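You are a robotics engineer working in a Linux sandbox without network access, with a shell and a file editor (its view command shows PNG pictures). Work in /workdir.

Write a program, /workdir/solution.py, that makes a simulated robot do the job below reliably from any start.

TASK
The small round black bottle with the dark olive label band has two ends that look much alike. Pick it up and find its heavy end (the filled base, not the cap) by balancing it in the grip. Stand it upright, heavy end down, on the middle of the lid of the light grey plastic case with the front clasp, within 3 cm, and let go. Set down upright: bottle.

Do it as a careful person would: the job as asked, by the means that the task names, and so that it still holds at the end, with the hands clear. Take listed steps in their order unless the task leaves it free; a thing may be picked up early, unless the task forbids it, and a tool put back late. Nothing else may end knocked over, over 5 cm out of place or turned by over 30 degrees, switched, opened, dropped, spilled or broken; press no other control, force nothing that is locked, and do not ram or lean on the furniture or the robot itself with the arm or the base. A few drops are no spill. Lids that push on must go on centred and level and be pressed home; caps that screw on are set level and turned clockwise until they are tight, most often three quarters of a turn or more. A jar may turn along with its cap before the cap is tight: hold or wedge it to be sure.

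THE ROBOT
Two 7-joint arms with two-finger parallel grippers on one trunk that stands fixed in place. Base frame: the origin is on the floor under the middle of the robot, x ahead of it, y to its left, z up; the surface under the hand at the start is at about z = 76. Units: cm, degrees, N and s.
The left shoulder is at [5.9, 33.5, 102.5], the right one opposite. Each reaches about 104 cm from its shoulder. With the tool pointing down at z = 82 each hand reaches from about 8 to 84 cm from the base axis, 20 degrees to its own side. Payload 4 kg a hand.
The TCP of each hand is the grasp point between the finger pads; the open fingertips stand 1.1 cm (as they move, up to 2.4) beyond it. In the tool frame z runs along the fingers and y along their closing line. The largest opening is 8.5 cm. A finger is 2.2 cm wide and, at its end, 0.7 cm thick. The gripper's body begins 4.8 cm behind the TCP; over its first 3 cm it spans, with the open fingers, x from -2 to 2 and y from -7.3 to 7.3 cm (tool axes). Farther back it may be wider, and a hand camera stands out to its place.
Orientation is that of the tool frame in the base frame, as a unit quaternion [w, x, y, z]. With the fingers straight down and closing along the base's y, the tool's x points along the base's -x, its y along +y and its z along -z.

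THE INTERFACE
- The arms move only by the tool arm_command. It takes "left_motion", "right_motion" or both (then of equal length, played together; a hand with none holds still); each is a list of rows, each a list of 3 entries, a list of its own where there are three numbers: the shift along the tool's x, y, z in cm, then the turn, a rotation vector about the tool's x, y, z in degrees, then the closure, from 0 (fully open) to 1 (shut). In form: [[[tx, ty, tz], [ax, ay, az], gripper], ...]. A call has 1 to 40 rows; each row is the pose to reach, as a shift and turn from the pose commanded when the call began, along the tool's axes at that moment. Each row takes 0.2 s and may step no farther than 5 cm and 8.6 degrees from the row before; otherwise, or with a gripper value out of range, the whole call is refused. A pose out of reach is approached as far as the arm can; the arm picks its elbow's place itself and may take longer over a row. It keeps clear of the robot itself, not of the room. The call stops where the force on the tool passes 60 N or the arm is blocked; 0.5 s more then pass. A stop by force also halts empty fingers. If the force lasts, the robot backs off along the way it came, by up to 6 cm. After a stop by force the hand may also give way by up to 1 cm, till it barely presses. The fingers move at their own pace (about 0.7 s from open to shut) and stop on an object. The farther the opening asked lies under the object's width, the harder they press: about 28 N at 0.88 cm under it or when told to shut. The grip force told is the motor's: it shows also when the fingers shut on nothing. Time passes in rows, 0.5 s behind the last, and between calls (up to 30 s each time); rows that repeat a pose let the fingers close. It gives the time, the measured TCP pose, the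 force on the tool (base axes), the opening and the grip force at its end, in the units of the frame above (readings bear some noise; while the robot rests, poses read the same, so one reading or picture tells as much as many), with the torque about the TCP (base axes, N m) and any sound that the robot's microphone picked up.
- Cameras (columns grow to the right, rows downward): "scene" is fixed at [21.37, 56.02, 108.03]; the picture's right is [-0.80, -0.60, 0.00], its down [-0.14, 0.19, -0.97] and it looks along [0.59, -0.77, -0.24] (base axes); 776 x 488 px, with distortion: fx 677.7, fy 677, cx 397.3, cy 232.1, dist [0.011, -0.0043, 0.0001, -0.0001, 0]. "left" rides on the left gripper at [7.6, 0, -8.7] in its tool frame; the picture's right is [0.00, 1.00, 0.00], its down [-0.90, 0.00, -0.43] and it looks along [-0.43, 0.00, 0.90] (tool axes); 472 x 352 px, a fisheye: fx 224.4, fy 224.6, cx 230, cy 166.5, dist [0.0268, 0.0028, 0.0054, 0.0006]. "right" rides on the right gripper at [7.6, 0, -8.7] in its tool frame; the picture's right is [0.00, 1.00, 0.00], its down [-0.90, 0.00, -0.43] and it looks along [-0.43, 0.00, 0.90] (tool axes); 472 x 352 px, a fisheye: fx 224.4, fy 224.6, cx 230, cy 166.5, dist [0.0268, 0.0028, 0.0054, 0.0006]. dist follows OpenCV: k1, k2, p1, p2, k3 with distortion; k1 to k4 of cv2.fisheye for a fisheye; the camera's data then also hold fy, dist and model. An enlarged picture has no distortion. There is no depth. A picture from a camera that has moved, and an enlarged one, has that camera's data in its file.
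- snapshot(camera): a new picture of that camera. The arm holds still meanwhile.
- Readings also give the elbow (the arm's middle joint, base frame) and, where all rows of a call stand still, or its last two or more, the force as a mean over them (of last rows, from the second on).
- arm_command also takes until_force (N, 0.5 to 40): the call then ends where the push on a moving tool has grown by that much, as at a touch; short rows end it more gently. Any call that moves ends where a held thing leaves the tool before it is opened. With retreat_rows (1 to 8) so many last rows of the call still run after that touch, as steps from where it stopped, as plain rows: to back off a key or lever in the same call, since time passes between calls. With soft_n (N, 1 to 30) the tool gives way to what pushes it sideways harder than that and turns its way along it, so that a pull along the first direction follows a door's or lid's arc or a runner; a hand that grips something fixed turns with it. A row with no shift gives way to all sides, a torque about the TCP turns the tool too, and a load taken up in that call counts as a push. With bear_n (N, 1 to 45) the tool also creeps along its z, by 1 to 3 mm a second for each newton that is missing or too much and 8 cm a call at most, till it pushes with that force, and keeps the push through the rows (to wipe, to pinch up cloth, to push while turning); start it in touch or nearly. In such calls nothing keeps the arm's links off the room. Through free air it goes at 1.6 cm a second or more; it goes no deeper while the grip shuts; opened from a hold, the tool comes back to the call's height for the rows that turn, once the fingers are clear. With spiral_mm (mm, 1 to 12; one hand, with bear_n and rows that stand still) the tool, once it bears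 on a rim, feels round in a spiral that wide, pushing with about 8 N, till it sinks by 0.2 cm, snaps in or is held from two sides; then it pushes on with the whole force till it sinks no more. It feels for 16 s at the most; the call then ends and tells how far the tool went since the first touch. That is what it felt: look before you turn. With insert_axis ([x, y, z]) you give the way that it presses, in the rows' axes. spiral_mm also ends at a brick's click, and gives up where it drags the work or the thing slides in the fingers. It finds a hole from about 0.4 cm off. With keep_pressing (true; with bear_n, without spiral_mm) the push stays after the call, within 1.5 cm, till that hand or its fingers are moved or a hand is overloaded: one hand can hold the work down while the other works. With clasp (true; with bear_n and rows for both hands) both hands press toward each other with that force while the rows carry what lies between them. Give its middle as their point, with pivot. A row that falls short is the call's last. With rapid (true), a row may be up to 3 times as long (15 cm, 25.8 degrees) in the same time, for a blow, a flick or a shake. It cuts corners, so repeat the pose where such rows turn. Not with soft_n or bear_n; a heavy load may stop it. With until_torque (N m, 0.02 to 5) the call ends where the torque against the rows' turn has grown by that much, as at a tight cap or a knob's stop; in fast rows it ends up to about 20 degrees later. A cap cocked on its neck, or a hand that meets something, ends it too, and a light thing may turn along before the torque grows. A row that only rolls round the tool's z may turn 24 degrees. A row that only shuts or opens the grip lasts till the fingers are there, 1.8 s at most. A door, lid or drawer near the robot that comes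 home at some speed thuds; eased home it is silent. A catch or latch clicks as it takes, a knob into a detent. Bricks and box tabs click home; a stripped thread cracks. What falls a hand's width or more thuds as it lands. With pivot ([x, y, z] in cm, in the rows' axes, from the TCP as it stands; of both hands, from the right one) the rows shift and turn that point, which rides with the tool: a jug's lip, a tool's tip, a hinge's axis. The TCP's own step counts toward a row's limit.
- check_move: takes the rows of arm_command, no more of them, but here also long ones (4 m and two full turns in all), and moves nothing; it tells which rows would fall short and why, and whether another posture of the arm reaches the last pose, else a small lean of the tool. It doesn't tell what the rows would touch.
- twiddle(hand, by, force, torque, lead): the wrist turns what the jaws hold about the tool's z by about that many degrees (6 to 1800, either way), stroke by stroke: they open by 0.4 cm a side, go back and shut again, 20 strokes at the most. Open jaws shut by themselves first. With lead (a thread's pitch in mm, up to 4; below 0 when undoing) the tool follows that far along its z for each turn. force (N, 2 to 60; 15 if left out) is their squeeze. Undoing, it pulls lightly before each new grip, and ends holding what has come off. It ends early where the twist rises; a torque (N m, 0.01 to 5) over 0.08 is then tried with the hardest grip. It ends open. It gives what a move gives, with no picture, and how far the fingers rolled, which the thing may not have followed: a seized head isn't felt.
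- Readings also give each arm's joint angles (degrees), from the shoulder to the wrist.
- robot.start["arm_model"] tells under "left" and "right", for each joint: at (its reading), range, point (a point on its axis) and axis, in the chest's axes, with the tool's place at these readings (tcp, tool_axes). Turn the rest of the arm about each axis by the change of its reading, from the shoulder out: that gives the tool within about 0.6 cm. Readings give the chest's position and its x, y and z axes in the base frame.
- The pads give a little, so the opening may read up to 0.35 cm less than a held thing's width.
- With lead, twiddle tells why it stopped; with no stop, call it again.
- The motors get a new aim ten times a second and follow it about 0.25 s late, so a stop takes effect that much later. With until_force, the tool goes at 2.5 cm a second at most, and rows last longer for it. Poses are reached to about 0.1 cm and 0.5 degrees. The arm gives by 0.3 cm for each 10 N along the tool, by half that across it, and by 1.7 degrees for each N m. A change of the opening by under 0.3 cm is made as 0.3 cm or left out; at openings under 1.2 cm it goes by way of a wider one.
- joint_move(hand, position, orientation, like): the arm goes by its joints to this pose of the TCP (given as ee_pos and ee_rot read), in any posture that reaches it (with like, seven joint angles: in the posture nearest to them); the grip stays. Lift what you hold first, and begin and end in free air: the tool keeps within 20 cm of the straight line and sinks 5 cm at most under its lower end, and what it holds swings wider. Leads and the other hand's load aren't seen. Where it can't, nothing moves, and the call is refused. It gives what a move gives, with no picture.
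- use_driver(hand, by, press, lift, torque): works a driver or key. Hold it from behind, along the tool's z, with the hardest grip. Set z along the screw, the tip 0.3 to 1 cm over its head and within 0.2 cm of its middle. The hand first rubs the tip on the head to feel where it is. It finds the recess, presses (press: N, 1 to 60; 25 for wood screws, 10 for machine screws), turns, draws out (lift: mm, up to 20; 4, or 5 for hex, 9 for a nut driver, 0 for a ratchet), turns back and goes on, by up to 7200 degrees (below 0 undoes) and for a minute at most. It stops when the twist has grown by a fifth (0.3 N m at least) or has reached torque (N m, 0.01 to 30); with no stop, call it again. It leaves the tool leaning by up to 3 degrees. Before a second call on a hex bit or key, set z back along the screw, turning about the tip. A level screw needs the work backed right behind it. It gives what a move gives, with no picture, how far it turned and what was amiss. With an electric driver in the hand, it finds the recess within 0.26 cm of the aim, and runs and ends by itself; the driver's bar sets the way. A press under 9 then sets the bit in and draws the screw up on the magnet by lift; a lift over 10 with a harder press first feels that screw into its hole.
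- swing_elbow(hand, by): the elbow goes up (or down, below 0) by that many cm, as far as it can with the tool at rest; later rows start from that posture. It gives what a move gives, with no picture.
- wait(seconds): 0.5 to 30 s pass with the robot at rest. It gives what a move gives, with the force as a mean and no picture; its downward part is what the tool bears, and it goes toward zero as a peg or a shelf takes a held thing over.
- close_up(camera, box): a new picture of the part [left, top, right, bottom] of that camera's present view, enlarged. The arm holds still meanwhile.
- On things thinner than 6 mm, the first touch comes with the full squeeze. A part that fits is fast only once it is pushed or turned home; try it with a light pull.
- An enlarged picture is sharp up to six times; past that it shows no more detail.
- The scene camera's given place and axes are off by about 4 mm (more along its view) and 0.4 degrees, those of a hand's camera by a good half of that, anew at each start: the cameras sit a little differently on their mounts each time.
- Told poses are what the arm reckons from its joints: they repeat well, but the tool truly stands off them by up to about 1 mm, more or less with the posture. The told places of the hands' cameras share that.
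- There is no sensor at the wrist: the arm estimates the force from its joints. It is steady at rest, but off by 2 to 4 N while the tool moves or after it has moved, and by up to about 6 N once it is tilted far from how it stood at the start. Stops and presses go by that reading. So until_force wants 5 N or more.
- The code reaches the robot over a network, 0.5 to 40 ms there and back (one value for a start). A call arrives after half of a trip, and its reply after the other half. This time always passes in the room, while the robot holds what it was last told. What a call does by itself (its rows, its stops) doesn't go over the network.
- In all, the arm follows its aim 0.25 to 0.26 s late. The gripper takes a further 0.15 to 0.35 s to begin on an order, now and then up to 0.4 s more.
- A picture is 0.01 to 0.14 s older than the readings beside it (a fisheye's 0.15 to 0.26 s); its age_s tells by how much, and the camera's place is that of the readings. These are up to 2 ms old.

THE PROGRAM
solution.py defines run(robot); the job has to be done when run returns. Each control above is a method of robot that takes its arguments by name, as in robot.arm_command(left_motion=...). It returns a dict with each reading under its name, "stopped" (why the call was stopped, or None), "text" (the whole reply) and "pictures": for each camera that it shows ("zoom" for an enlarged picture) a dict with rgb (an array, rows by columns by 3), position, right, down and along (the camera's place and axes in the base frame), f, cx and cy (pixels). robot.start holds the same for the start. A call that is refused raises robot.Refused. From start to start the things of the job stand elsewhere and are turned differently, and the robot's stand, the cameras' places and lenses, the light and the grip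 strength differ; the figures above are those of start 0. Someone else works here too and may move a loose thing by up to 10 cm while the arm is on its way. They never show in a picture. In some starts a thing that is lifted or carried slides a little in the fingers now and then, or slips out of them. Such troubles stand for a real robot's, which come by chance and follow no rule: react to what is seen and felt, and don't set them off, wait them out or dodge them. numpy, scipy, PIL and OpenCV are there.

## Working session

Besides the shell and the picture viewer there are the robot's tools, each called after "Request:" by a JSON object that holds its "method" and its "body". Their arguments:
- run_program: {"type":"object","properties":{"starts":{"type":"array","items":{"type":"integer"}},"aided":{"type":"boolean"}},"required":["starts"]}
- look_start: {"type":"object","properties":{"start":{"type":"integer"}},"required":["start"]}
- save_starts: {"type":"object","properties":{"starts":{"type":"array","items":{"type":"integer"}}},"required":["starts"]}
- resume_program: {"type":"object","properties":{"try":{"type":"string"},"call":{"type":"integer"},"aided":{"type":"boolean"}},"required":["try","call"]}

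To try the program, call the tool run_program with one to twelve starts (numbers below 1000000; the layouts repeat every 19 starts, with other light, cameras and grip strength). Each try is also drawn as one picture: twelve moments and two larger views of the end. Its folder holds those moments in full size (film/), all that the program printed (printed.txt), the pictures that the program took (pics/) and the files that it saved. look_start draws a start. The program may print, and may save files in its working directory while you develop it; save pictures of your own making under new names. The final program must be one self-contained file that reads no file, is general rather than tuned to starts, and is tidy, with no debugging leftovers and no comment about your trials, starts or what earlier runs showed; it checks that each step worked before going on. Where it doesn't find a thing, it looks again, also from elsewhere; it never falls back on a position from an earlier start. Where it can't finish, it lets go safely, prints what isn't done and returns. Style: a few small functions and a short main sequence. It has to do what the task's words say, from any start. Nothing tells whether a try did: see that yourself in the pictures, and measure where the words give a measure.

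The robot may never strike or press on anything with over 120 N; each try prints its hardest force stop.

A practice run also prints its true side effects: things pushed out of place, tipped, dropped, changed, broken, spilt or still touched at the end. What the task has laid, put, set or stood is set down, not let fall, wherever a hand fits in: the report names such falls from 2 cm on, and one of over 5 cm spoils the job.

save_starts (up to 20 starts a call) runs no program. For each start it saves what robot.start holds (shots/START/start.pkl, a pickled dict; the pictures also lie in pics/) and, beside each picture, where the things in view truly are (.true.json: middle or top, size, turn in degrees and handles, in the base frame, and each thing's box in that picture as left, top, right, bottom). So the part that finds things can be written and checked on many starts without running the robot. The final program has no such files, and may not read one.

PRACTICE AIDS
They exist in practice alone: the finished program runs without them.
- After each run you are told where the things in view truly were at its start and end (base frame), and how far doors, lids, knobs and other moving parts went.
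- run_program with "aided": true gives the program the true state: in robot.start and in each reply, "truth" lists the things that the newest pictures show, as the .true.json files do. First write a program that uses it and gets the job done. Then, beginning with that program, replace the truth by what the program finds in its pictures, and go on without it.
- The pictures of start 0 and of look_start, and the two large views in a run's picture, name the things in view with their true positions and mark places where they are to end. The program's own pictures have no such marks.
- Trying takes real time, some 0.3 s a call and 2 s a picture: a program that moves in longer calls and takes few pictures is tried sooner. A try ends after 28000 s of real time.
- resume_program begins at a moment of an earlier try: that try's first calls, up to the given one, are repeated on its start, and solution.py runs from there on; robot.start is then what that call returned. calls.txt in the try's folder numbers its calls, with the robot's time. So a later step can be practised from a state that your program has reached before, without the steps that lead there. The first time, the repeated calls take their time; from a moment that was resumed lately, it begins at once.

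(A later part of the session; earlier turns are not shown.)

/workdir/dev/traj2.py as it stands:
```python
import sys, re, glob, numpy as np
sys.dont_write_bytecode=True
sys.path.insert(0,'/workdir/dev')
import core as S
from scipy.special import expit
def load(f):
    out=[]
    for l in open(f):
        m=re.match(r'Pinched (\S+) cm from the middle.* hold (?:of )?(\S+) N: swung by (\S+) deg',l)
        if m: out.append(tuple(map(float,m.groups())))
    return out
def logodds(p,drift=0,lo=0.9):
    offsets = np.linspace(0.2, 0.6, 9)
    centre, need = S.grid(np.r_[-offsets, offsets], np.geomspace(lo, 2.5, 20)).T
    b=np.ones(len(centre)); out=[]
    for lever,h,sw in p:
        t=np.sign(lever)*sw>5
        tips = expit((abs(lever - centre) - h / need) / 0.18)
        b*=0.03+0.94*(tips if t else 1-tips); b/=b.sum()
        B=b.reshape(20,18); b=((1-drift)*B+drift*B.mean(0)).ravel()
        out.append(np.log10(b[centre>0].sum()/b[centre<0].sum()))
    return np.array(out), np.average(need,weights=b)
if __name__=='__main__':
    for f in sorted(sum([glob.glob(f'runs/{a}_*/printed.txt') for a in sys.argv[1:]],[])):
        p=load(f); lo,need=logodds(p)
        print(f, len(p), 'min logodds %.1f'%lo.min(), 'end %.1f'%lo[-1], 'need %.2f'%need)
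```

View /workdir/runs/050_start93/film.png

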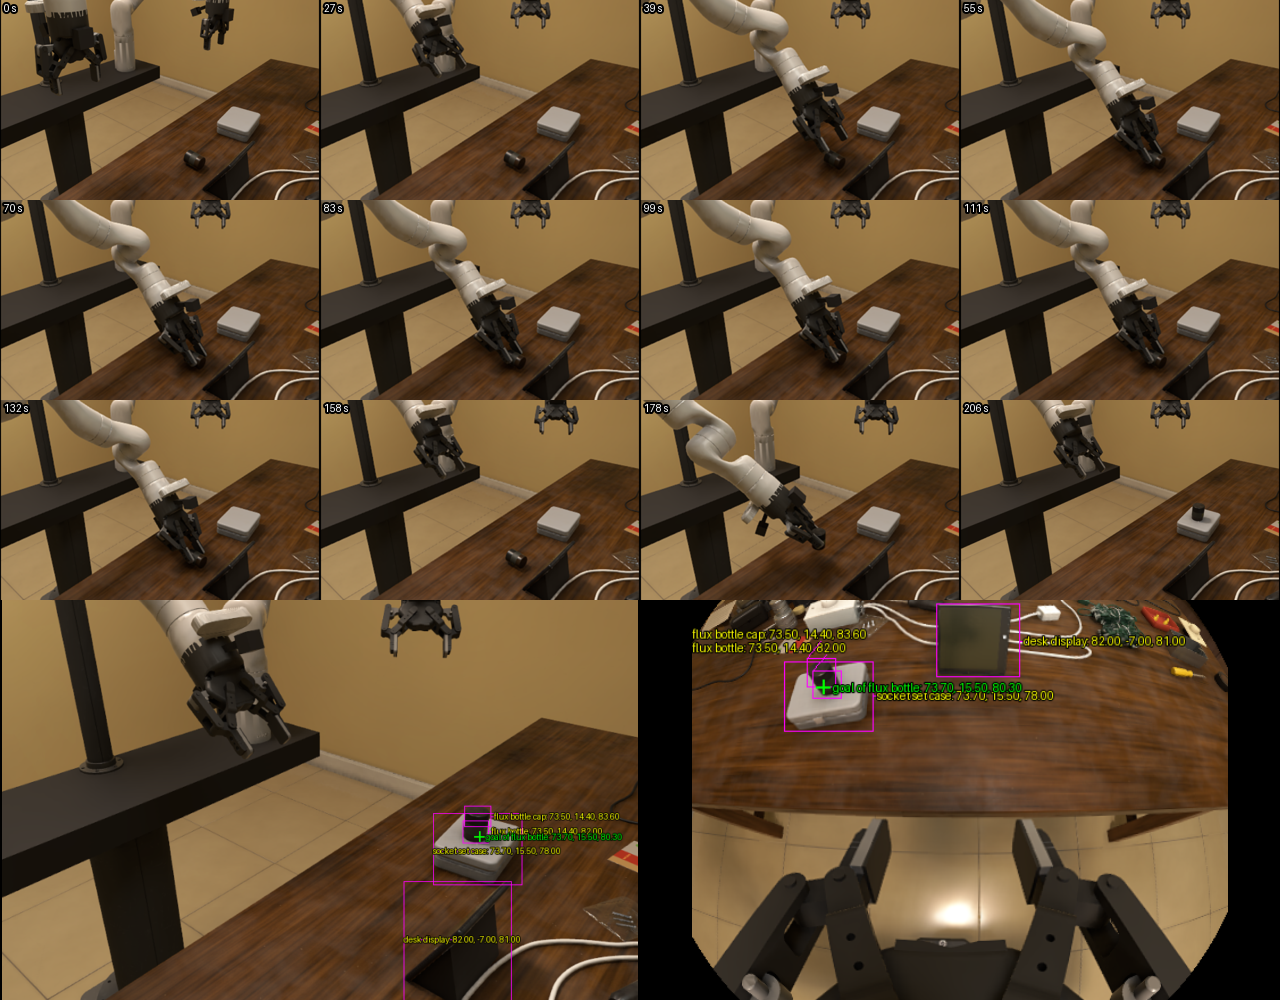

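Request:
{"method": "run_program", "body": {"starts": [96,97,98,99,100,101,102,103,104,105,106,107]}}

```text
start 96: the program ran to its end; ended at 447 s after 536 calls; force stops 0; side effects: none; picture: runs/051_start96/film.png
truly, at the start (base frame, cm): flux bottle middle [63.1, -11.6, 77.6], turned -93.0 degrees; socket set case middle [66.3, 8.6, 78.0], turned -106.0 degrees; flux bottle cap middle [61.5, -11.5, 77.7], turned -93.0 degrees; desk display middle [72.0, -12.0, 81.0], turned -91.0 degrees; extension cord middle [82.0, -20.3, 76.4]; loyalty card middle [82.4, 26.4, 76.0], turned -101.0 degrees; string light bundle middle [84.6, -46.2, 78.2], turned -78.0 degrees; screw bag middle [84.5, 8.9, 76.5], its own corners [[79.8, 7.5, 76.5], [85.9, 4.2, 76.4], [89.0, 10.1, 76.5], [83.1, 13.3, 76.6]], 100% lying open; extension cord socket middle [89.2, -29.3, 77.2], turned 20.0 degrees; white dimmer knob middle [89.2, 17.6, 81.4], turned to 0.0 degrees (shut 0.0, open 300.0); white dimmer middle [89.2, 17.6, 79.3], turned -82.0 degrees; white metal box middle [89.3, 16.8, 78.0], turned -82.0 degrees
truly, at the end (base frame, cm): flux bottle middle [66.9, 8.0, 82.0], turned 137.0 degrees; socket set case middle [66.3, 8.6, 78.0], turned -106.0 degrees; flux bottle cap middle [66.9, 8.0, 83.6], turned 137.0 degrees; desk display middle [72.0, -12.0, 81.0], turned -91.0 degrees; black patch cable middle [78.3, 49.1, 76.3]; extension cord middle [82.0, -20.3, 76.4]; extension cord middle [86.0, -6.6, 76.6]; screw bag middle [84.5, 8.9, 76.5], its own corners [[79.8, 7.5, 76.5], [85.9, 4.2, 76.4], [89.0, 10.1, 76.5], [83.1, 13.3, 76.6]], 100% lying open; loyalty card middle [82.4, 26.4, 76.0], turned -101.0 degrees; long screwdriver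 middle [92.4, 3.0, 77.1], turned 67.0 degrees
truly, parts that move: white dimmer knob turns from 0 (shut) to 300 (open) degrees: 0 at the start, 0 to 0 on the way, 0 at the end; wire stripper handle turns from 0 (shut) to 18 (open) degrees: 0 at the start, 0 to 0 on the way, 0 at the end; spinner wheel turns from 0 (shut) to 360 (open) degrees: -0 at the start, -0 to -0 on the way, -0 at the end; clamp strap slides from 2 (shut) to 0 (open) mm: 0.1 at the start, 0.1 to 0.1 on the way, 0.1 at the end; near clamp screw turns from 720 (shut) to 0 (open) degrees: 0 at the start, 0 to 0 on the way, 0 at the end; far clamp screw turns from 720 (shut) to 0 (open) degrees: 0 at the start, 0 to 0 on the way, 0 at the end
Pinched -1.2 cm from the middle, hold 2.1 N: swung by -2 degrees.
Pinched -1.7 cm from the middle, hold 2.3 N: swung by -2 degrees.
Pinched +1.7 cm from the middle, hold 2.4 N: swung by +0 degrees.
Pinched -1.7 cm from the middle, hold 2.3 N: swung by -2 degrees.
Pinched +1.7 cm from the middle, hold 1.6 N: swung by -2 degrees.
Pinched -1.7 cm from the middle, hold 1.8 N: swung by -21 degrees.
Pinched +1.7 cm from the middle, hold 2.0 N: swung by -2 degrees.
Pinched -1.7 cm from the middle, hold 2.1 N: swung by -2 degrees.
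Pinched +1.7 cm from the middle, hold 2.1 N: swung by +2 degrees.
Pinched -1.7 cm from the middle, hold 1.9 N: swung by -21 degrees.
Pinched +1.7 cm from the middle, hold 1.6 N: swung by -3 degrees.
Pinched -1.7 cm from the middle, hold 1.7 N: swung by -21 degrees.
Pinched +1.7 cm from the middle, hold 1.8 N: swung by -2 degrees.
Done: the bottle stands on its heavy end in the middle of the lid.

start 97: the program ran to its end; ended at 223 s after 275 calls; force stops 0; side effects: none; picture: runs/051_start97/film.png
truly, at the start (base frame, cm): flux bottle middle [68.1, -16.6, 77.6], turned -93.0 degrees; socket set case middle [70.2, 6.2, 78.0], turned -69.0 degrees; flux bottle cap middle [66.5, -16.5, 77.7], turned -93.0 degrees; desk display middle [77.0, -17.0, 81.0], turned -91.0 degrees; extension cord middle [87.0, -25.3, 76.4]; loyalty card middle [87.4, 21.4, 76.0], turned -101.0 degrees
truly, at the end (base frame, cm): flux bottle middle [70.3, 5.8, 82.0], turned 134.0 degrees; socket set case middle [70.2, 6.2, 78.0], turned -69.0 degrees; flux bottle cap middle [70.3, 5.8, 83.6], turned 134.0 degrees; desk display middle [77.0, -17.0, 81.0], turned -91.0 degrees; black patch cable middle [83.3, 44.1, 76.3]
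truly, parts that move: near clamp screw turns from 720 (shut) to 0 (open) degrees: 0 at the start, 0 to 0 on the way, 0 at the end; wire stripper handle turns from 0 (shut) to 18 (open) degrees: 0 at the start, 0 to 0 on the way, 0 at the end; clamp strap slides from 2 (shut) to 0 (open) mm: 0.1 at the start, 0.1 to 0.1 on the way, 0.1 at the end; white dimmer knob turns from 0 (shut) to 300 (open) degrees: 0 at the start, 0 to 0 on the way, 0 at the end; first plate screw turns from 1080 (shut) to 0 (open) degrees: 1080 at the start, 1080 to 1080 on the way, 1080 at the end; far clamp screw turns from 720 (shut) to 0 (open) degrees: 0 at the start, 0 to 0 on the way, 0 at the end
Pinched -0.5 cm from the middle, hold 1.1 N: swung by -15 degrees.
Pinched +0.6 cm from the middle, hold 0.8 N: swung by +4 degrees.
Pinched -0.7 cm from the middle, hold 0.4 N: swung by -26 degrees.
Pinched +0.6 cm from the middle, hold 1.1 N: swung by +3 degrees.
Pinched -0.6 cm from the middle, hold 0.7 N: swung by -10 degrees.
Pinched +0.6 cm from the middle, hold 1.0 N: swung by +0 degrees.
Pinched -0.6 cm from the middle, hold 0.4 N: swung by -24 degrees.
Pinched +0.6 cm from the middle, hold 0.7 N: swung by +0 degrees.
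Done: the bottle stands on its heavy end in the middle of the lid.

start 98: the program ran to its end; ended at 312 s after 373 calls; force stops 0; side effects: none; picture: runs/051_start98/film.png
truly, at the start (base frame, cm): flux bottle middle [63.1, -6.6, 77.6], turned -93.0 degrees; socket set case middle [67.4, 14.6, 78.0], turned -63.0 degrees; flux bottle cap middle [61.5, -6.5, 77.7], turned -93.0 degrees; desk display middle [72.0, -7.0, 81.0], turned -91.0 degrees; extension cord middle [82.0, -15.3, 76.4]; extension cord middle [86.0, -1.7, 76.6]; loyalty card middle [82.4, 31.4, 76.0], turned -101.0 degrees; extension cord socket middle [89.2, -24.4, 77.2], turned 20.0 degrees; second plate screw middle [88.6, 26.7, 80.6], turned to 1080.0 degrees (shut 1080.0, open 0.0); black patch cable middle [78.3, 54.1, 76.3]
truly, at the end (base frame, cm): flux bottle middle [68.0, 14.1, 82.0], turned -173.0 degrees; socket set case middle [67.4, 14.6, 78.0], turned -63.0 degrees; desk display middle [72.0, -7.0, 81.0], turned -91.0 degrees; flux bottle cap middle [68.0, 14.1, 83.6], turned -173.0 degrees; extension cord middle [82.0, -15.3, 76.4]; extension cord middle [86.0, -1.7, 76.6]; black patch cable middle [78.3, 54.1, 76.3]; loyalty card middle [82.4, 31.4, 76.0], turned -101.0 degrees; screw bag middle [84.5, 13.9, 76.5], its own corners [[79.8, 12.5, 76.5], [85.9, 9.2, 76.4], [89.0, 15.1, 76.5], [83.1, 18.3, 76.6]], 100% lying open; mounting screw middle [84.7, 13.7, 76.3], turned 13.0 degrees; mounting screw middle [84.3, 14.7, 76.3], turned 6.0 degrees; mounting screw middle [85.2, 12.8, 76.2], turned 18.0 degrees
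truly, parts that move: second plate screw turns from 1080 (shut) to 0 (open) degrees: 1080 at the start, 1080 to 1080 on the way, 1080 at the end; wire stripper handle turns from 0 (shut) to 18 (open) degrees: 0 at the start, 0 to 0 on the way, 0 at the end; spinner wheel turns from 0 (shut) to 360 (open) degrees: -0 at the start, -0 to -0 on the way, -0 at the end; clamp strap slides from 2 (shut) to 0 (open) mm: 0.1 at the start, 0.1 to 0.1 on the way, 0.1 at the end; near clamp screw turns from 720 (shut) to 0 (open) degrees: 0 at the start, 0 to 0 on the way, 0 at the end; white dimmer knob turns from 0 (shut) to 300 (open) degrees: 0 at the start, 0 to 0 on the way, 0 at the end; far clamp screw turns from 720 (shut) to 0 (open) degrees: 0 at the start, 0 to 0 on the way, 0 at the end
Pinched -1.2 cm from the middle, hold 2.0 N: swung by -2 degrees.
Pinched +1.3 cm from the middle, hold 1.7 N: swung by +0 degrees.
Pinched -1.3 cm from the middle, hold 1.6 N: swung by -24 degrees.
Pinched +1.7 cm from the middle, hold 1.9 N: swung by -3 degrees.
Pinched -1.4 cm from the middle, hold 1.5 N: swung by -24 degrees.
Pinched +1.7 cm from the middle, hold 1.8 N: swung by +2 degrees.
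Pinched -1.3 cm from the middle, hold 1.6 N: swung by -20 degrees.
Pinched +1.7 cm from the middle, hold 1.8 N: swung by +0 degrees.
Starting over: a move ended early (stopped in row 5 (right hand): the held thing left the tool; the commanded pose is now the measured one).
Done: the bottle stands on its heavy end in the middle of the lid.

start 99: the program ran to its end; ended at 471 s after 591 calls; force stops 0; side effects: none; picture: runs/051_start99/film.png
truly, at the start (base frame, cm): flux bottle middle [68.1, -16.6, 77.6], turned -93.0 degrees; socket set case middle [71.4, 3.9, 78.0], turned -176.0 degrees; flux bottle cap middle [66.5, -16.5, 77.7], turned -93.0 degrees; desk display middle [77.0, -17.0, 81.0], turned -91.0 degrees; extension cord middle [87.0, -25.3, 76.4]; loyalty card middle [87.4, 21.4, 76.0], turned -101.0 degrees
truly, at the end (base frame, cm): flux bottle middle [71.1, 2.9, 82.0], turned 132.0 degrees; socket set case middle [71.4, 3.9, 78.0], turned -176.0 degrees; flux bottle cap middle [71.1, 2.9, 83.6], turned 132.0 degrees; desk display middle [77.0, -17.0, 81.0], turned -91.0 degrees; black patch cable middle [83.3, 44.1, 76.3]
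truly, parts that move: wire stripper handle turns from 0 (shut) to 18 (open) degrees: 0 at the start, 0 to 0 on the way, 0 at the end; spinner wheel turns from 0 (shut) to 360 (open) degrees: -0 at the start, -0 to -0 on the way, -0 at the end; white dimmer knob turns from 0 (shut) to 300 (open) degrees: 0 at the start, 0 to 0 on the way, 0 at the end; clamp strap slides from 2 (shut) to 0 (open) mm: 0.1 at the start, 0.1 to 0.1 on the way, 0.1 at the end; near clamp screw turns from 720 (shut) to 0 (open) degrees: 0 at the start, 0 to 0 on the way, 0 at the end; first plate screw turns from 1080 (shut) to 0 (open) degrees: 1080 at the start, 1080 to 1080 on the way, 1080 at the end
Pinched -0.7 cm from the middle, hold 0.9 N: swung by -9 degrees.
Pinched +1.1 cm from the middle, hold 1.7 N: swung by +4 degrees.
Pinched -1.7 cm from the middle, hold 2.6 N: swung by -2 degrees.
Pinched +1.5 cm from the middle, hold 1.6 N: swung by +2 degrees.
Pinched -1.7 cm from the middle, hold 1.8 N: swung by -21 degrees.
Pinched +1.7 cm from the middle, hold 1.7 N: swung by +8 degrees.
Pinched -1.4 cm from the middle, hold 1.8 N: swung by -21 degrees.
Pinched +1.7 cm from the middle, hold 2.0 N: swung by +8 degrees.
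Pinched -1.2 cm from the middle, hold 1.9 N: swung by -22 degrees.
Pinched +1.1 cm from the middle, hold 1.9 N: swung by +2 degrees.
Pinched -0.9 cm from the middle, hold 1.7 N: swung by -4 degrees.
Pinched +1.7 cm from the middle, hold 2.3 N: swung by +0 degrees.
Pinched -1.6 cm from the middle, hold 2.1 N: swung by -22 degrees.
Pinched +1.2 cm from the middle, hold 1.4 N: swung by -2 degrees.
Pinched -1.6 cm from the middle, hold 2.0 N: swung by -22 degrees.
Done: the bottle stands on its heavy end in the middle of the lid.

start 100: the program ran to its end; ended at 314 s after 381 calls; force stops 0; side effects: none; picture: runs/051_start100/film.png
truly, at the start (base frame, cm): flux bottle middle [73.1, -6.6, 77.6], turned -93.0 degrees; socket set case middle [73.2, 13.7, 78.0], turned -151.0 degrees; flux bottle cap middle [71.5, -6.5, 77.7], turned -93.0 degrees
truly, at the end (base frame, cm): flux bottle middle [73.2, 12.7, 82.0], turned 138.0 degrees; socket set case middle [73.2, 13.7, 78.0], turned -151.0 degrees; flux bottle cap middle [73.2, 12.7, 83.6], turned 138.0 degrees; desk display middle [82.0, -7.0, 81.0], turned -91.0 degrees
truly, parts that move: wire stripper handle turns from 0 (shut) to 18 (open) degrees: 0 at the start, 0 to 0 on the way, 0 at the end; spinner wheel turns from 0 (shut) to 360 (open) degrees: -0 at the start, -0 to -0 on the way, -0 at the end; clamp strap slides from 2 (shut) to 0 (open) mm: 0.1 at the start, 0.1 to 0.1 on the way, 0.1 at the end; near clamp screw turns from 720 (shut) to 0 (open) degrees: 0 at the start, 0 to 0 on the way, 0 at the end; white dimmer knob turns from 0 (shut) to 300 (open) degrees: 0 at the start, 0 to 0 on the way, 0 at the end; far clamp screw turns from 720 (shut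) to 0 (open) degrees: 0 at the start, 0 to 0 on the way, 0 at the end
Pinched -1.2 cm from the middle, hold 2.0 N: swung by -8 degrees.
Pinched +1.2 cm from the middle, hold 2.6 N: swung by -3 degrees.
Pinched -1.3 cm from the middle, hold 2.2 N: swung by -4 degrees.
Pinched +1.7 cm from the middle, hold 2.7 N: swung by -2 degrees.
Pinched -1.2 cm from the middle, hold 1.8 N: swung by -20 degrees.
Pinched +1.7 cm from the middle, hold 2.3 N: swung by +0 degrees.
Pinched -1.7 cm from the middle, hold 2.0 N: swung by -20 degrees.
Pinched +1.6 cm from the middle, hold 2.6 N: swung by -2 degrees.
Pinched -1.7 cm from the middle, hold 2.5 N: swung by -21 degrees.
Pinched +1.6 cm from the middle, hold 2.3 N: swung by +2 degrees.
Done: the bottle stands on its heavy end in the middle of the lid.

start 101: the program ran to its end; ended at 309 s after 371 calls; force stops 0; side effects: none; picture: runs/051_start101/film.png
truly, at the start (base frame, cm): flux bottle middle [68.1, -16.6, 77.6], turned -93.0 degrees; socket set case middle [68.1, 4.6, 78.0], turned 128.0 degrees; flux bottle cap middle [66.5, -16.5, 77.7], turned -93.0 degrees; desk display middle [77.0, -17.0, 81.0], turned -91.0 degrees; extension cord middle [87.0, -25.3, 76.4]; loyalty card middle [87.4, 21.4, 76.0], turned -101.0 degrees; string light bundle middle [89.6, -51.2, 78.2], turned -78.0 degrees
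truly, at the end (base frame, cm): flux bottle middle [68.7, 4.0, 82.0], turned 135.0 degrees; socket set case middle [68.1, 4.6, 78.0], turned 128.0 degrees; flux bottle cap middle [68.7, 4.0, 83.6], turned 135.0 degrees; desk display middle [77.0, -17.0, 81.0], turned -91.0 degrees; black patch cable middle [83.3, 44.1, 76.3]
truly, parts that move: wire stripper handle turns from 0 (shut) to 18 (open) degrees: 0 at the start, 0 to 0 on the way, 0 at the end; spinner wheel turns from 0 (shut) to 360 (open) degrees: -0 at the start, -0 to -0 on the way, -0 at the end; white dimmer knob turns from 0 (shut) to 300 (open) degrees: 0 at the start, 0 to 0 on the way, 0 at the end; clamp strap slides from 2 (shut) to 0 (open) mm: 0.1 at the start, 0.1 to 0.1 on the way, 0.1 at the end; near clamp screw turns from 720 (shut) to 0 (open) degrees: 0 at the start, 0 to 0 on the way, 0 at the end
Pinched -1.4 cm from the middle, hold 2.6 N: swung by -2 degrees.
Pinched +1.7 cm from the middle, hold 2.1 N: swung by +2 degrees.
Pinched -1.8 cm from the middle, hold 1.8 N: swung by -21 degrees.
Pinched +1.7 cm from the middle, hold 2.0 N: swung by +2 degrees.
Pinched -1.7 cm from the middle, hold 1.7 N: swung by -22 degrees.
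Pinched +1.7 cm from the middle, hold 1.7 N: swung by -2 degrees.
Pinched -1.7 cm from the middle, hold 2.1 N: swung by -22 degrees.
Pinched +1.7 cm from the middle, hold 2.0 N: swung by -2 degrees.
Pinched -1.7 cm from the middle, hold 1.7 N: swung by -18 degrees.
Done: the bottle stands on its heavy end in the middle of the lid.

start 102: the program ran to its end; ended at 267 s after 318 calls; force stops 0; side effects: none; picture: runs/051_start102/film.png
truly, at the start (base frame, cm): flux bottle middle [63.1, -11.6, 77.6], turned -93.0 degrees; socket set case middle [66.0, 11.0, 78.0], turned 103.0 degrees; flux bottle cap middle [61.5, -11.5, 77.7], turned -93.0 degrees; desk display middle [72.0, -12.0, 81.0], turned -91.0 degrees; extension cord middle [82.0, -20.3, 76.4]; loyalty card middle [82.4, 26.4, 76.0], turned -101.0 degrees; extension cord middle [86.0, -6.6, 76.6]; white dimmer knob middle [89.2, 17.6, 81.4], turned to 0.0 degrees (shut 0.0, open 300.0); screw bag middle [84.5, 8.9, 76.5], its own corners [[79.8, 7.5, 76.5], [85.9, 4.2, 76.4], [89.0, 10.1, 76.5], [83.1, 13.3, 76.6]], 100% lying open
truly, at the end (base frame, cm): flux bottle middle [66.3, 10.7, 82.0], turned 138.0 degrees; socket set case middle [66.1, 11.5, 78.0], turned 103.0 degrees; flux bottle cap middle [66.3, 10.7, 83.6], turned 138.0 degrees; desk display middle [72.0, -12.0, 81.0], turned -91.0 degrees; black patch cable middle [78.3, 49.1, 76.3]; extension cord middle [82.0, -20.3, 76.4]; extension cord middle [86.0, -6.6, 76.6]; screw bag middle [84.5, 8.9, 76.5], its own corners [[79.8, 7.5, 76.5], [85.9, 4.2, 76.4], [89.0, 10.1, 76.5], [83.1, 13.3, 76.6]], 100% lying open; mounting screw middle [84.7, 8.7, 76.3], turned 13.0 degrees; loyalty card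 middle [82.4, 26.4, 76.0], turned -101.0 degrees; long screwdriver middle [92.4, 3.0, 77.1], turned 67.0 degrees
truly, parts that move: white dimmer knob turns from 0 (shut) to 300 (open) degrees: 0 at the start, 0 to 0 on the way, 0 at the end; near clamp screw turns from 720 (shut) to 0 (open) degrees: 0 at the start, 0 to 0 on the way, 0 at the end; wire stripper handle turns from 0 (shut) to 18 (open) degrees: 0 at the start, 0 to 0 on the way, 0 at the end; clamp strap slides from 2 (shut) to 0 (open) mm: 0.1 at the start, 0.1 to 0.1 on the way, 0.1 at the end; spinner wheel turns from 0 (shut) to 360 (open) degrees: -0 at the start, -0 to -0 on the way, -0 at the end; far clamp screw turns from 720 (shut) to 0 (open) degrees: 0 at the start, 0 to 0 on the way, 0 at the end; first plate screw turns from 1080 (shut) to 0 (open) degrees: 1080 at the start, 1080 to 1080 on the way, 1080 at the end
Pinched -0.6 cm from the middle, hold 1.0 N: swung by -24 degrees.
Pinched +0.6 cm from the middle, hold 0.7 N: swung by +2 degrees.
Pinched -0.6 cm from the middle, hold 0.9 N: swung by -12 degrees.
Pinched +0.6 cm from the middle, hold 0.4 N: swung by +0 degrees.
Pinched -0.6 cm from the middle, hold 1.0 N: swung by -9 degrees.
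Pinched +0.5 cm from the middle, hold 0.5 N: swung by +3 degrees.
Starting over: a move ended early (stopped in row 6 (right hand): the held thing left the tool; the commanded pose is now the measured one).
Starting over: a move ended early (stopped in row 6 (right hand): the held thing left the tool; the commanded pose is now the measured one).
Done: the bottle stands on its heavy end in the middle of the lid.

start 103: the program ran to its end; ended at 298 s after 352 calls; force stops 0; side effects: none; picture: runs/051_start103/film.png
truly, at the start (base frame, cm): flux bottle middle [68.1, -11.6, 77.6], turned -93.0 degrees; socket set case middle [72.4, 11.1, 78.0], turned 61.0 degrees; flux bottle cap middle [66.5, -11.5, 77.7], turned -93.0 degrees; desk display middle [77.0, -12.0, 81.0], turned -91.0 degrees; extension cord middle [87.0, -20.3, 76.4]; string light bundle middle [89.6, -46.2, 78.2], turned -78.0 degrees; extension cord socket middle [94.2, -29.3, 77.2], turned 20.0 degrees; loyalty card middle [87.4, 26.4, 76.0], turned -101.0 degrees
truly, at the end (base frame, cm): flux bottle middle [72.6, 10.8, 82.0], turned 137.0 degrees; socket set case middle [72.4, 11.1, 78.0], turned 61.0 degrees; flux bottle cap middle [72.6, 10.8, 83.6], turned 137.0 degrees; desk display middle [77.0, -12.0, 81.0], turned -91.0 degrees; black patch cable middle [83.3, 49.1, 76.3]
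truly, parts that move: wire stripper handle turns from 0 (shut) to 18 (open) degrees: 0 at the start, 0 to 0 on the way, 0 at the end; first plate screw turns from 1080 (shut) to 0 (open) degrees: 1080 at the start, 1080 to 1080 on the way, 1080 at the end; spinner wheel turns from 0 (shut) to 360 (open) degrees: -0 at the start, -0 to -0 on the way, -0 at the end; clamp strap slides from 2 (shut) to 0 (open) mm: 0.1 at the start, 0.1 to 0.1 on the way, 0.1 at the end; near clamp screw turns from 720 (shut) to 0 (open) degrees: 0 at the start, 0 to 0 on the way, 0 at the end; white dimmer knob turns from 0 (shut) to 300 (open) degrees: 0 at the start, 0 to 0 on the way, 0 at the end; far clamp screw turns from 720 (shut) to 0 (open) degrees: 0 at the start, 0 to 0 on the way, 0 at the end
Pinched -1.2 cm from the middle, hold 1.6 N: swung by -9 degrees.
Pinched +1.4 cm from the middle, hold 2.3 N: swung by +2 degrees.
Pinched -1.0 cm from the middle, hold 1.5 N: swung by -14 degrees.
Pinched +1.5 cm from the middle, hold 2.4 N: swung by -2 degrees.
Pinched -1.0 cm from the middle, hold 1.6 N: swung by -14 degrees.
Pinched -1.5 cm from the middle, hold 2.4 N: swung by -21 degrees.
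Pinched +1.4 cm from the middle, hold 2.3 N: swung by -3 degrees.
Done: the bottle stands on its heavy end in the middle of the lid.

start 104: the program ran to its end; ended at 537 s after 723 calls; force stops 0; side effects: none; picture: runs/051_start104/film.png
truly, at the start (base frame, cm): flux bottle middle [68.1, -16.6, 77.6], turned -93.0 degrees; socket set case middle [71.5, 6.3, 78.0], turned -95.0 degrees; flux bottle cap middle [66.5, -16.5, 77.7], turned -93.0 degrees; loyalty card middle [87.4, 21.4, 76.0], turned -101.0 degrees; desk display middle [77.0, -17.0, 81.0], turned -91.0 degrees
truly, at the end (base frame, cm): flux bottle middle [71.7, 5.7, 82.0], turned 133.0 degrees; socket set case middle [71.5, 6.3, 78.0], turned -95.0 degrees; flux bottle cap middle [71.7, 5.7, 83.6], turned 133.0 degrees; desk display middle [77.0, -17.0, 81.0], turned -91.0 degrees; black patch cable middle [83.3, 44.1, 76.3]
truly, parts that move: near clamp screw turns from 720 (shut) to 0 (open) degrees: 0 at the start, 0 to 0 on the way, 0 at the end; wire stripper handle turns from 0 (shut) to 18 (open) degrees: 0 at the start, 0 to 0 on the way, 0 at the end; clamp strap slides from 2 (shut) to 0 (open) mm: 0.1 at the start, 0.1 to 0.1 on the way, 0.1 at the end; first plate screw turns from 1080 (shut) to 0 (open) degrees: 1080 at the start, 1080 to 1080 on the way, 1080 at the end; far clamp screw turns from 720 (shut) to 0 (open) degrees: 0 at the start, 0 to 0 on the way, 0 at the end; white dimmer knob turns from 0 (shut) to 300 (open) degrees: 0 at the start, 0 to 0 on the way, 0 at the end
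Pinched -0.9 cm from the middle, hold 1.5 N: swung by -10 degrees.
Pinched +0.6 cm from the middle, hold 1.3 N: swung by +12 degrees.
Pinched -0.9 cm from the middle, hold 1.9 N: swung by -14 degrees.
Pinched +0.8 cm from the middle, hold 1.3 N: swung by +9 degrees.
Pinched -0.6 cm from the middle, hold 1.6 N: swung by -9 degrees.
Pinched +0.6 cm from the middle, hold 1.3 N: swung by +9 degrees.
Pinched -0.7 cm from the middle, hold 0.5 N: swung by -26 degrees.
Pinched +0.6 cm from the middle, hold 0.9 N: swung by +16 degrees.
Pinched -0.6 cm from the middle, hold 1.5 N: swung by -12 degrees.
Pinched +0.6 cm from the middle, hold 0.9 N: swung by +10 degrees.
Pinched -0.7 cm from the middle, hold 1.0 N: swung by -16 degrees.
Pinched +0.5 cm from the middle, hold 1.4 N: swung by +8 degrees.
Pinched -0.7 cm from the middle, hold 1.5 N: swung by -28 degrees.
Pinched +0.6 cm from the middle, hold 1.4 N: swung by +0 degrees.
Pinched -0.7 cm from the middle, hold 1.0 N: swung by -24 degrees.
Pinched +0.6 cm from the middle, hold 1.2 N: swung by -3 degrees.
Pinched -0.6 cm from the middle, hold 1.1 N: swung by -26 degrees.
Pinched +0.6 cm from the middle, hold 0.6 N: swung by +22 degrees.
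Pinched -0.6 cm from the middle, hold 0.8 N: swung by -27 degrees.
Pinched +0.6 cm from the middle, hold 0.4 N: swung by +6 degrees.
Pinched -0.6 cm from the middle, hold 0.5 N: swung by -26 degrees.
Pinched +0.6 cm from the middle, hold 0.3 N: swung by +6 degrees.
Pinched -0.6 cm from the middle, hold 1.0 N: swung by -26 degrees.
Pinched +0.5 cm from the middle, hold 0.6 N: swung by +0 degrees.
Pinched -0.6 cm from the middle, hold 1.2 N: swung by -15 degrees.
Pinched +0.6 cm from the middle, hold 1.2 N: swung by +0 degrees.
Pinched -0.6 cm from the middle, hold 1.3 N: swung by -9 degrees.
Done: the bottle stands on its heavy end in the middle of the lid.

start 105: the program ran to its end; ended at 488 s after 584 calls; force stops 0; side effects: none; picture: runs/051_start105/film.png
truly, at the start (base frame, cm): flux bottle middle [68.1, -11.6, 77.6], turned -93.0 degrees; socket set case middle [69.0, 8.4, 78.0], turned 141.0 degrees; flux bottle cap middle [66.5, -11.5, 77.7], turned -93.0 degrees; desk display middle [77.0, -12.0, 81.0], turned -91.0 degrees; loyalty card middle [87.4, 26.4, 76.0], turned -101.0 degrees; black patch cable middle [83.3, 49.1, 76.3]; plastic vial middle [91.3, 35.9, 76.4], turned -86.0 degrees; white dimmer knob middle [94.2, 17.6, 81.4], turned to 0.0 degrees (shut 0.0, open 300.0); white dimmer middle [94.2, 17.6, 79.3], turned -82.0 degrees; mounting screw middle [89.3, 9.7, 76.3], turned 6.0 degrees; wide screw tin lid middle [96.0, 31.5, 79.6], turned -90.0 degrees; screw bag middle [89.5, 8.9, 76.5], its own corners [[84.8, 7.5, 76.5], [90.9, 4.2, 76.4], [94.0, 10.1, 76.5], [88.1, 13.3, 76.6]], 100% lying open; mounting screw middle [89.7, 8.7, 76.3], turned 13.0 degrees
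truly, at the end (base frame, cm): flux bottle middle [69.1, 8.4, 82.0], turned 135.0 degrees; socket set case middle [69.0, 8.4, 78.0], turned 141.0 degrees; flux bottle cap middle [69.1, 8.4, 83.6], turned 135.0 degrees; desk display middle [77.0, -12.0, 81.0], turned -91.0 degrees; black patch cable middle [83.3, 49.1, 76.3]
truly, parts that move: white dimmer knob turns from 0 (shut) to 300 (open) degrees: 0 at the start, 0 to 0 on the way, 0 at the end; wire stripper handle turns from 0 (shut) to 18 (open) degrees: 0 at the start, 0 to 0 on the way, 0 at the end; spinner wheel turns from 0 (shut) to 360 (open) degrees: -0 at the start, -0 to -0 on the way, -0 at the end; clamp strap slides from 2 (shut) to 0 (open) mm: 0.1 at the start, 0.1 to 0.1 on the way, 0.1 at the end; near clamp screw turns from 720 (shut) to 0 (open) degrees: 0 at the start, 0 to 0 on the way, 0 at the end; far clamp screw turns from 720 (shut) to 0 (open) degrees: 0 at the start, 0 to 0 on the way, 0 at the end
Pinched -1.3 cm from the middle, hold 2.0 N: swung by -2 degrees.
Pinched +1.4 cm from the middle, hold 1.9 N: swung by +0 degrees.
Pinched -1.7 cm from the middle, hold 1.7 N: swung by -21 degrees.
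Pinched +1.7 cm from the middle, hold 2.0 N: swung by +3 degrees.
Pinched -1.7 cm from the middle, hold 1.8 N: swung by -24 degrees.
Pinched +1.7 cm from the middle, hold 2.0 N: swung by +6 degrees.
Pinched +1.7 cm from the middle, hold 2.1 N: swung by +4 degrees.
Pinched -1.6 cm from the middle, hold 1.9 N: swung by -24 degrees.
Pinched +1.7 cm from the middle, hold 2.0 N: swung by -2 degrees.
Pinched -1.7 cm from the middle, hold 1.9 N: swung by -20 degrees.
Pinched +1.7 cm from the middle, hold 2.0 N: swung by +0 degrees.
Pinched -1.7 cm from the middle, hold 2.1 N: swung by -22 degrees.
Pinched +1.7 cm from the middle, hold 1.9 N: swung by -3 degrees.
Done: the bottle stands on its heavy end in the middle of the lid.

start 106: the program ran to its end; ended at 365 s after 438 calls; force stops 0; side effects: none; picture: runs/051_start106/film.png
truly, at the start (base frame, cm): flux bottle middle [73.1, -11.6, 77.6], turned -93.0 degrees; socket set case middle [76.9, 8.2, 78.0], turned 159.0 degrees; flux bottle cap middle [71.5, -11.5, 77.7], turned -93.0 degrees; desk display middle [82.0, -12.0, 81.0], turned -91.0 degrees
truly, at the end (base frame, cm): flux bottle middle [76.9, 7.5, 82.0], turned 133.0 degrees; socket set case middle [76.9, 8.2, 78.0], turned 159.0 degrees; flux bottle cap middle [76.9, 7.5, 83.6], turned 133.0 degrees; desk display middle [82.0, -12.0, 81.0], turned -91.0 degrees
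truly, parts that move: wire stripper handle turns from 0 (shut) to 18 (open) degrees: 0 at the start, 0 to 0 on the way, 0 at the end; spinner wheel turns from 0 (shut) to 360 (open) degrees: -0 at the start, -0 to -0 on the way, -0 at the end; white dimmer knob turns from 0 (shut) to 300 (open) degrees: 0 at the start, 0 to 0 on the way, 0 at the end; clamp strap slides from 2 (shut) to 0 (open) mm: 0.1 at the start, 0.1 to 0.1 on the way, 0.1 at the end; near clamp screw turns from 720 (shut) to 0 (open) degrees: 0 at the start, 0 to 0 on the way, 0 at the end
Pinched +1.2 cm from the middle, hold 1.9 N: swung by +4 degrees.
Pinched -1.7 cm from the middle, hold 2.5 N: swung by -20 degrees.
Pinched +1.4 cm from the middle, hold 2.5 N: swung by -2 degrees.
Pinched -1.3 cm from the middle, hold 2.0 N: swung by -10 degrees.
Pinched +1.3 cm from the middle, hold 2.4 N: swung by -4 degrees.
Pinched -1.2 cm from the middle, hold 2.1 N: swung by -12 degrees.
Pinched +1.4 cm from the middle, hold 2.3 N: swung by +0 degrees.
Pinched -0.6 cm from the middle, hold 1.3 N: swung by -18 degrees.
Done: the bottle stands on its heavy end in the middle of the lid.

start 107: the program ran to its end; ended at 251 s after 307 calls; force stops 0; side effects: none; picture: runs/051_start107/film.png
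truly, at the start (base frame, cm): flux bottle middle [68.1, -6.6, 77.6], turned -93.0 degrees; socket set case middle [72.2, 14.3, 78.0], turned -101.0 degrees; flux bottle cap middle [66.5, -6.5, 77.7], turned -93.0 degrees; desk display middle [77.0, -7.0, 81.0], turned -91.0 degrees; extension cord middle [87.0, -15.3, 76.4]
truly, at the end (base frame, cm): flux bottle middle [72.5, 13.7, 82.0], turned 139.0 degrees; socket set case middle [72.2, 14.3, 78.0], turned -101.0 degrees; flux bottle cap middle [72.5, 13.7, 83.6], turned 139.0 degrees; desk display middle [77.0, -7.0, 81.0], turned -91.0 degrees; extension cord middle [87.0, -15.3, 76.4]
truly, parts that move: wire stripper handle turns from 0 (shut) to 18 (open) degrees: 0 at the start, 0 to 0 on the way, 0 at the end; spinner wheel turns from 0 (shut) to 360 (open) degrees: -0 at the start, -0 to -0 on the way, -0 at the end; white dimmer knob turns from 0 (shut) to 300 (open) degrees: 0 at the start, 0 to 0 on the way, 0 at the end; clamp strap slides from 2 (shut) to 0 (open) mm: 0.1 at the start, 0.1 to 0.1 on the way, 0.1 at the end; near clamp screw turns from 720 (shut) to 0 (open) degrees: 0 at the start, 0 to 0 on the way, 0 at the end; far clamp screw turns from 720 (shut) to 0 (open) degrees: 0 at the start, 0 to 0 on the way, 0 at the end
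Pinched -1.2 cm from the middle, hold 1.8 N: swung by -21 degrees.
Pinched +0.9 cm from the middle, hold 1.5 N: swung by +0 degrees.
Pinched -1.7 cm from the middle, hold 2.5 N: swung by -22 degrees.
Pinched +0.9 cm from the middle, hold 1.9 N: swung by -4 degrees.
Pinched -0.8 cm from the middle, hold 1.5 N: swung by -15 degrees.
Pinched +1.0 cm from the middle, hold 1.7 N: swung by -3 degrees.
Pinched -0.6 cm from the middle, hold 1.3 N: swung by -9 degrees.
Done: the bottle stands on its heavy end in the middle of the lid.
```

View /workdir/runs/051_start102/film.png

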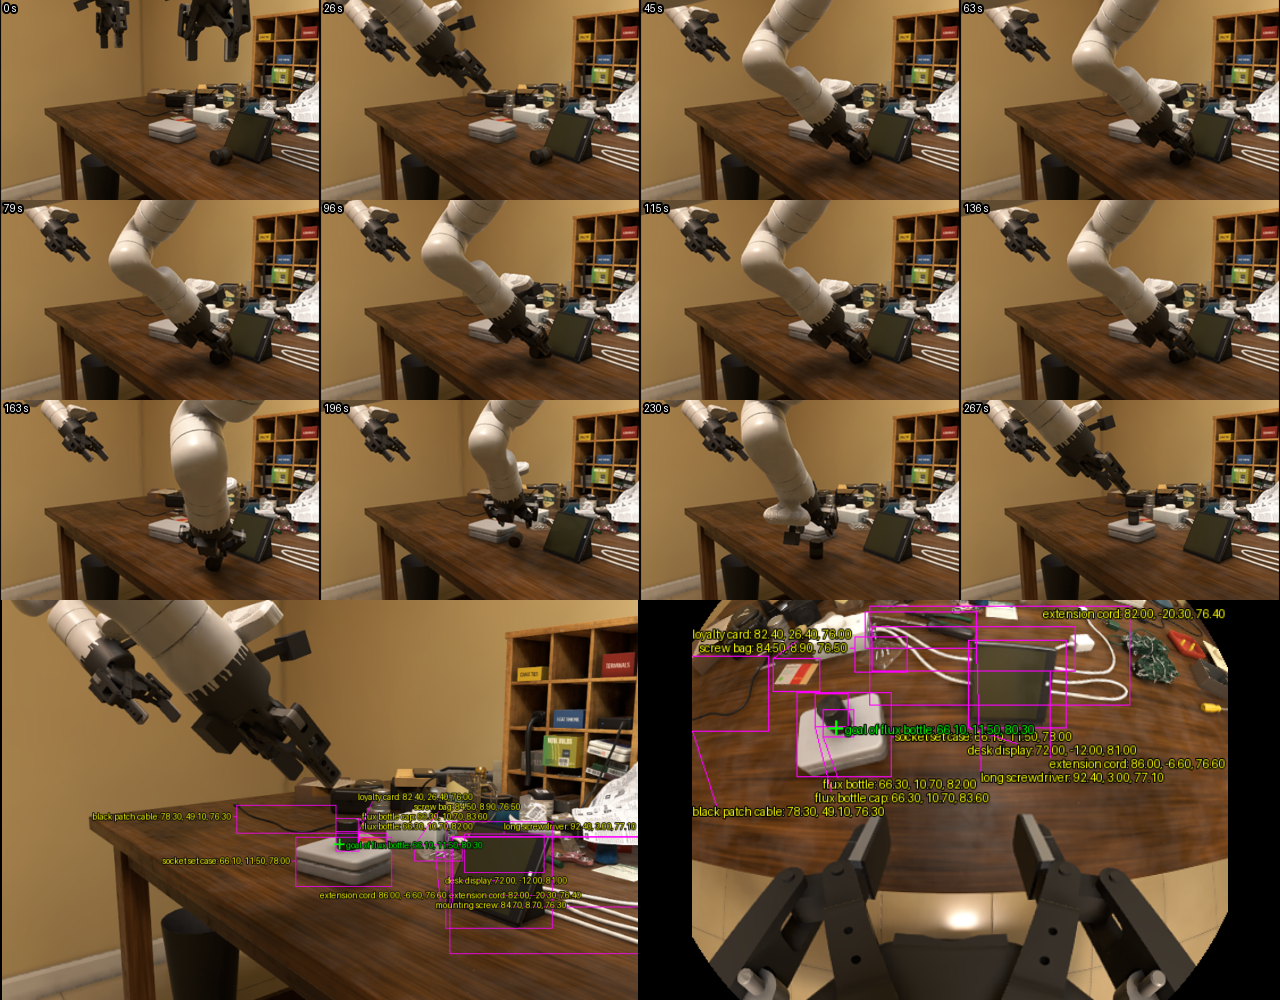

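View /workdir/runs/051_start98/film.png

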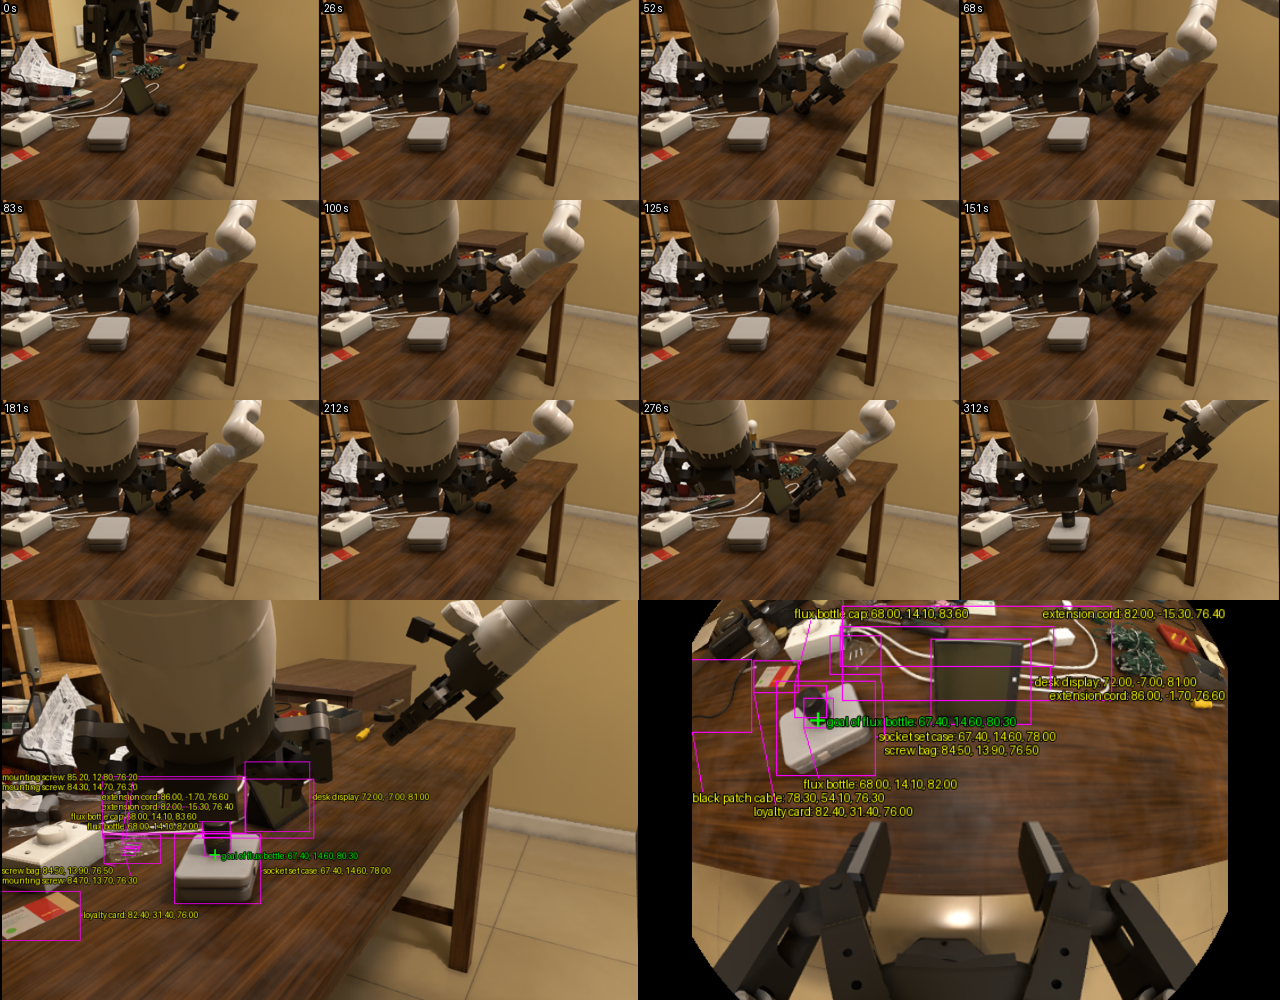

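```bash
cd /workdir && ls runs/051_start102 runs/051_start102/film && ls runs/051_start102/pics | tail -40 && tail -n 130 runs/051_start102/calls.txt | cut -c1-170 | grep -v check_move; cat dev/mv.py | head -30
```

```text
runs/051_start102:
calls.txt
film
film.png
pics
printed.txt
solution.py

runs/051_start102/film:
00_0s.png
01_26s.png
02_45s.png
03_63s.png
04_79s.png
05_96s.png
06_115s.png
07_136s.png
08_163s.png
09_196s.png
10_230s.png
11_267s.png
305_zoom.json
305_zoom.png
309_right.json
309_right.png
310_zoom.json
310_zoom.png
316_left.json
316_left.png
317_right.json
317_right.png
318_zoom.json
318_zoom.png
321_left.json
321_left.png
322_right.json
322_right.png
323_zoom.json
323_zoom.png
340_right.json
340_right.png
341_right.json
341_right.png
342_zoom.json
342_zoom.png
343_right.json
343_right.png
344_zoom.json
344_zoom.png
345_right.json
345_right.png
346_zoom.json
346_zoom.png
347_right.json
347_right.png
348_zoom.json
348_zoom.png
349_right.json
349_right.png
350_zoom.json
350_zoom.png
189 149.7 s arm_command
190 149.8 s snapshot
191 149.8 s close_up
193 154.2 s arm_command
194 154.2 s snapshot
195 154.3 s close_up
197 157.2 s arm_command
198 159.1 s arm_command
200 160.4 s arm_command
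202 162.6 s arm_command
204 166.1 s arm_command
205 166.1 s snapshot
206 166.3 s snapshot
207 166.3 s close_up
209 167.6 s arm_command
211 169.1 s arm_command
212 170.6 s arm_command
214 172.3 s arm_command
216 173.7 s arm_command
218 175.0 s arm_command
219 184.9 s joint_move
220 185.0 s snapshot
221 185.7 s snapshot
222 185.7 s close_up
223 186.3 s snapshot
224 186.3 s close_up
225 186.9 s snapshot
226 187.0 s close_up
227 187.6 s snapshot
228 187.6 s close_up
229 188.2 s snapshot
230 188.2 s close_up
231 189.6 s arm_command
233 191.6 s arm_command
234 191.6 s snapshot
235 191.6 s close_up
237 196.1 s arm_command
238 196.1 s snapshot
239 196.1 s close_up
241 199.0 s arm_command
242 200.9 s arm_command
244 202.6 s arm_command
246 204.0 s arm_command
248 205.5 s arm_command
249 207.0 s arm_command
251 208.8 s arm_command
253 209.7 s arm_command
255 211.0 s arm_command
256 212.5 s joint_move
257 212.6 s snapshot
258 213.3 s snapshot
259 213.3 s close_up
260 214.0 s snapshot
261 214.0 s close_up
262 214.6 s snapshot
263 214.7 s close_up
264 215.2 s snapshot
265 215.3 s close_up
266 215.8 s snapshot
267 215.9 s close_up
269 217.9 s arm_command
270 218.6 s arm_command
272 222.4 s arm_command
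274 226.1 s arm_command
275 226.1 s snapshot
276 226.2 s close_up
278 230.4 s arm_command
279 230.4 s snapshot
280 230.5 s close_up
282 233.3 s arm_command
283 235.2 s arm_command
285 236.9 s arm_command
286 236.9 s snapshot
287 237.2 s snapshot
288 237.2 s close_up
290 239.3 s arm_command
291 239.3 s snapshot
292 239.5 s snapshot
293 239.6 s close_up
295 240.9 s arm_command
297 243.7 s arm_command
299 245.4 s arm_command
300 246.5 s arm_command
302 248.4 s arm_command
304 249.8 s arm_command
306 251.1 s arm_command
307 264.2 s joint_move
308 264.2 s snapshot
309 264.8 s snapshot
310 264.9 s close_up
311 265.5 s snapshot
312 265.5 s close_up
313 266.0 s snapshot
314 266.1 s close_up
315 266.6 s snapshot
316 266.6 s close_up
317 267.3 s snapshot
318 267.3 s close_up
import json,glob,sys,itertools,numpy as np
sys.dont_write_bytecode=True
sys.path.insert(0,'dev')
from traj2 import logodds
for f in sorted(glob.glob(f'runs/{sys.argv[1]}_*/log.txt')):
    D=[json.loads(l) for l in open(f)]; print(f)
    for n,g in itertools.groupby(D,key=lambda d:d['n']):
        g=list(g); p=[(d['lever'],d['s']-0.9,d['swing']) for d in g if np.sign(d['lever'])*d['swing']>5 or d['slide']<0.6]
        lo,need=logodds(p)
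        print('  ph',g[0]['ph'],'lifts',len(g),'sq',sum(len(d['sq']) for d in g),'min %.1f need %.1f'%(lo.min(),need), ' '.join('%+.1f/%.1f%s'%(d['lever'],d['s'],'T' if np.sign(d['lever'])*d['swing']>5 else '.' if d['slide']<0.6 else 'x') for d in g[:int(sys.argv[2])]))
```

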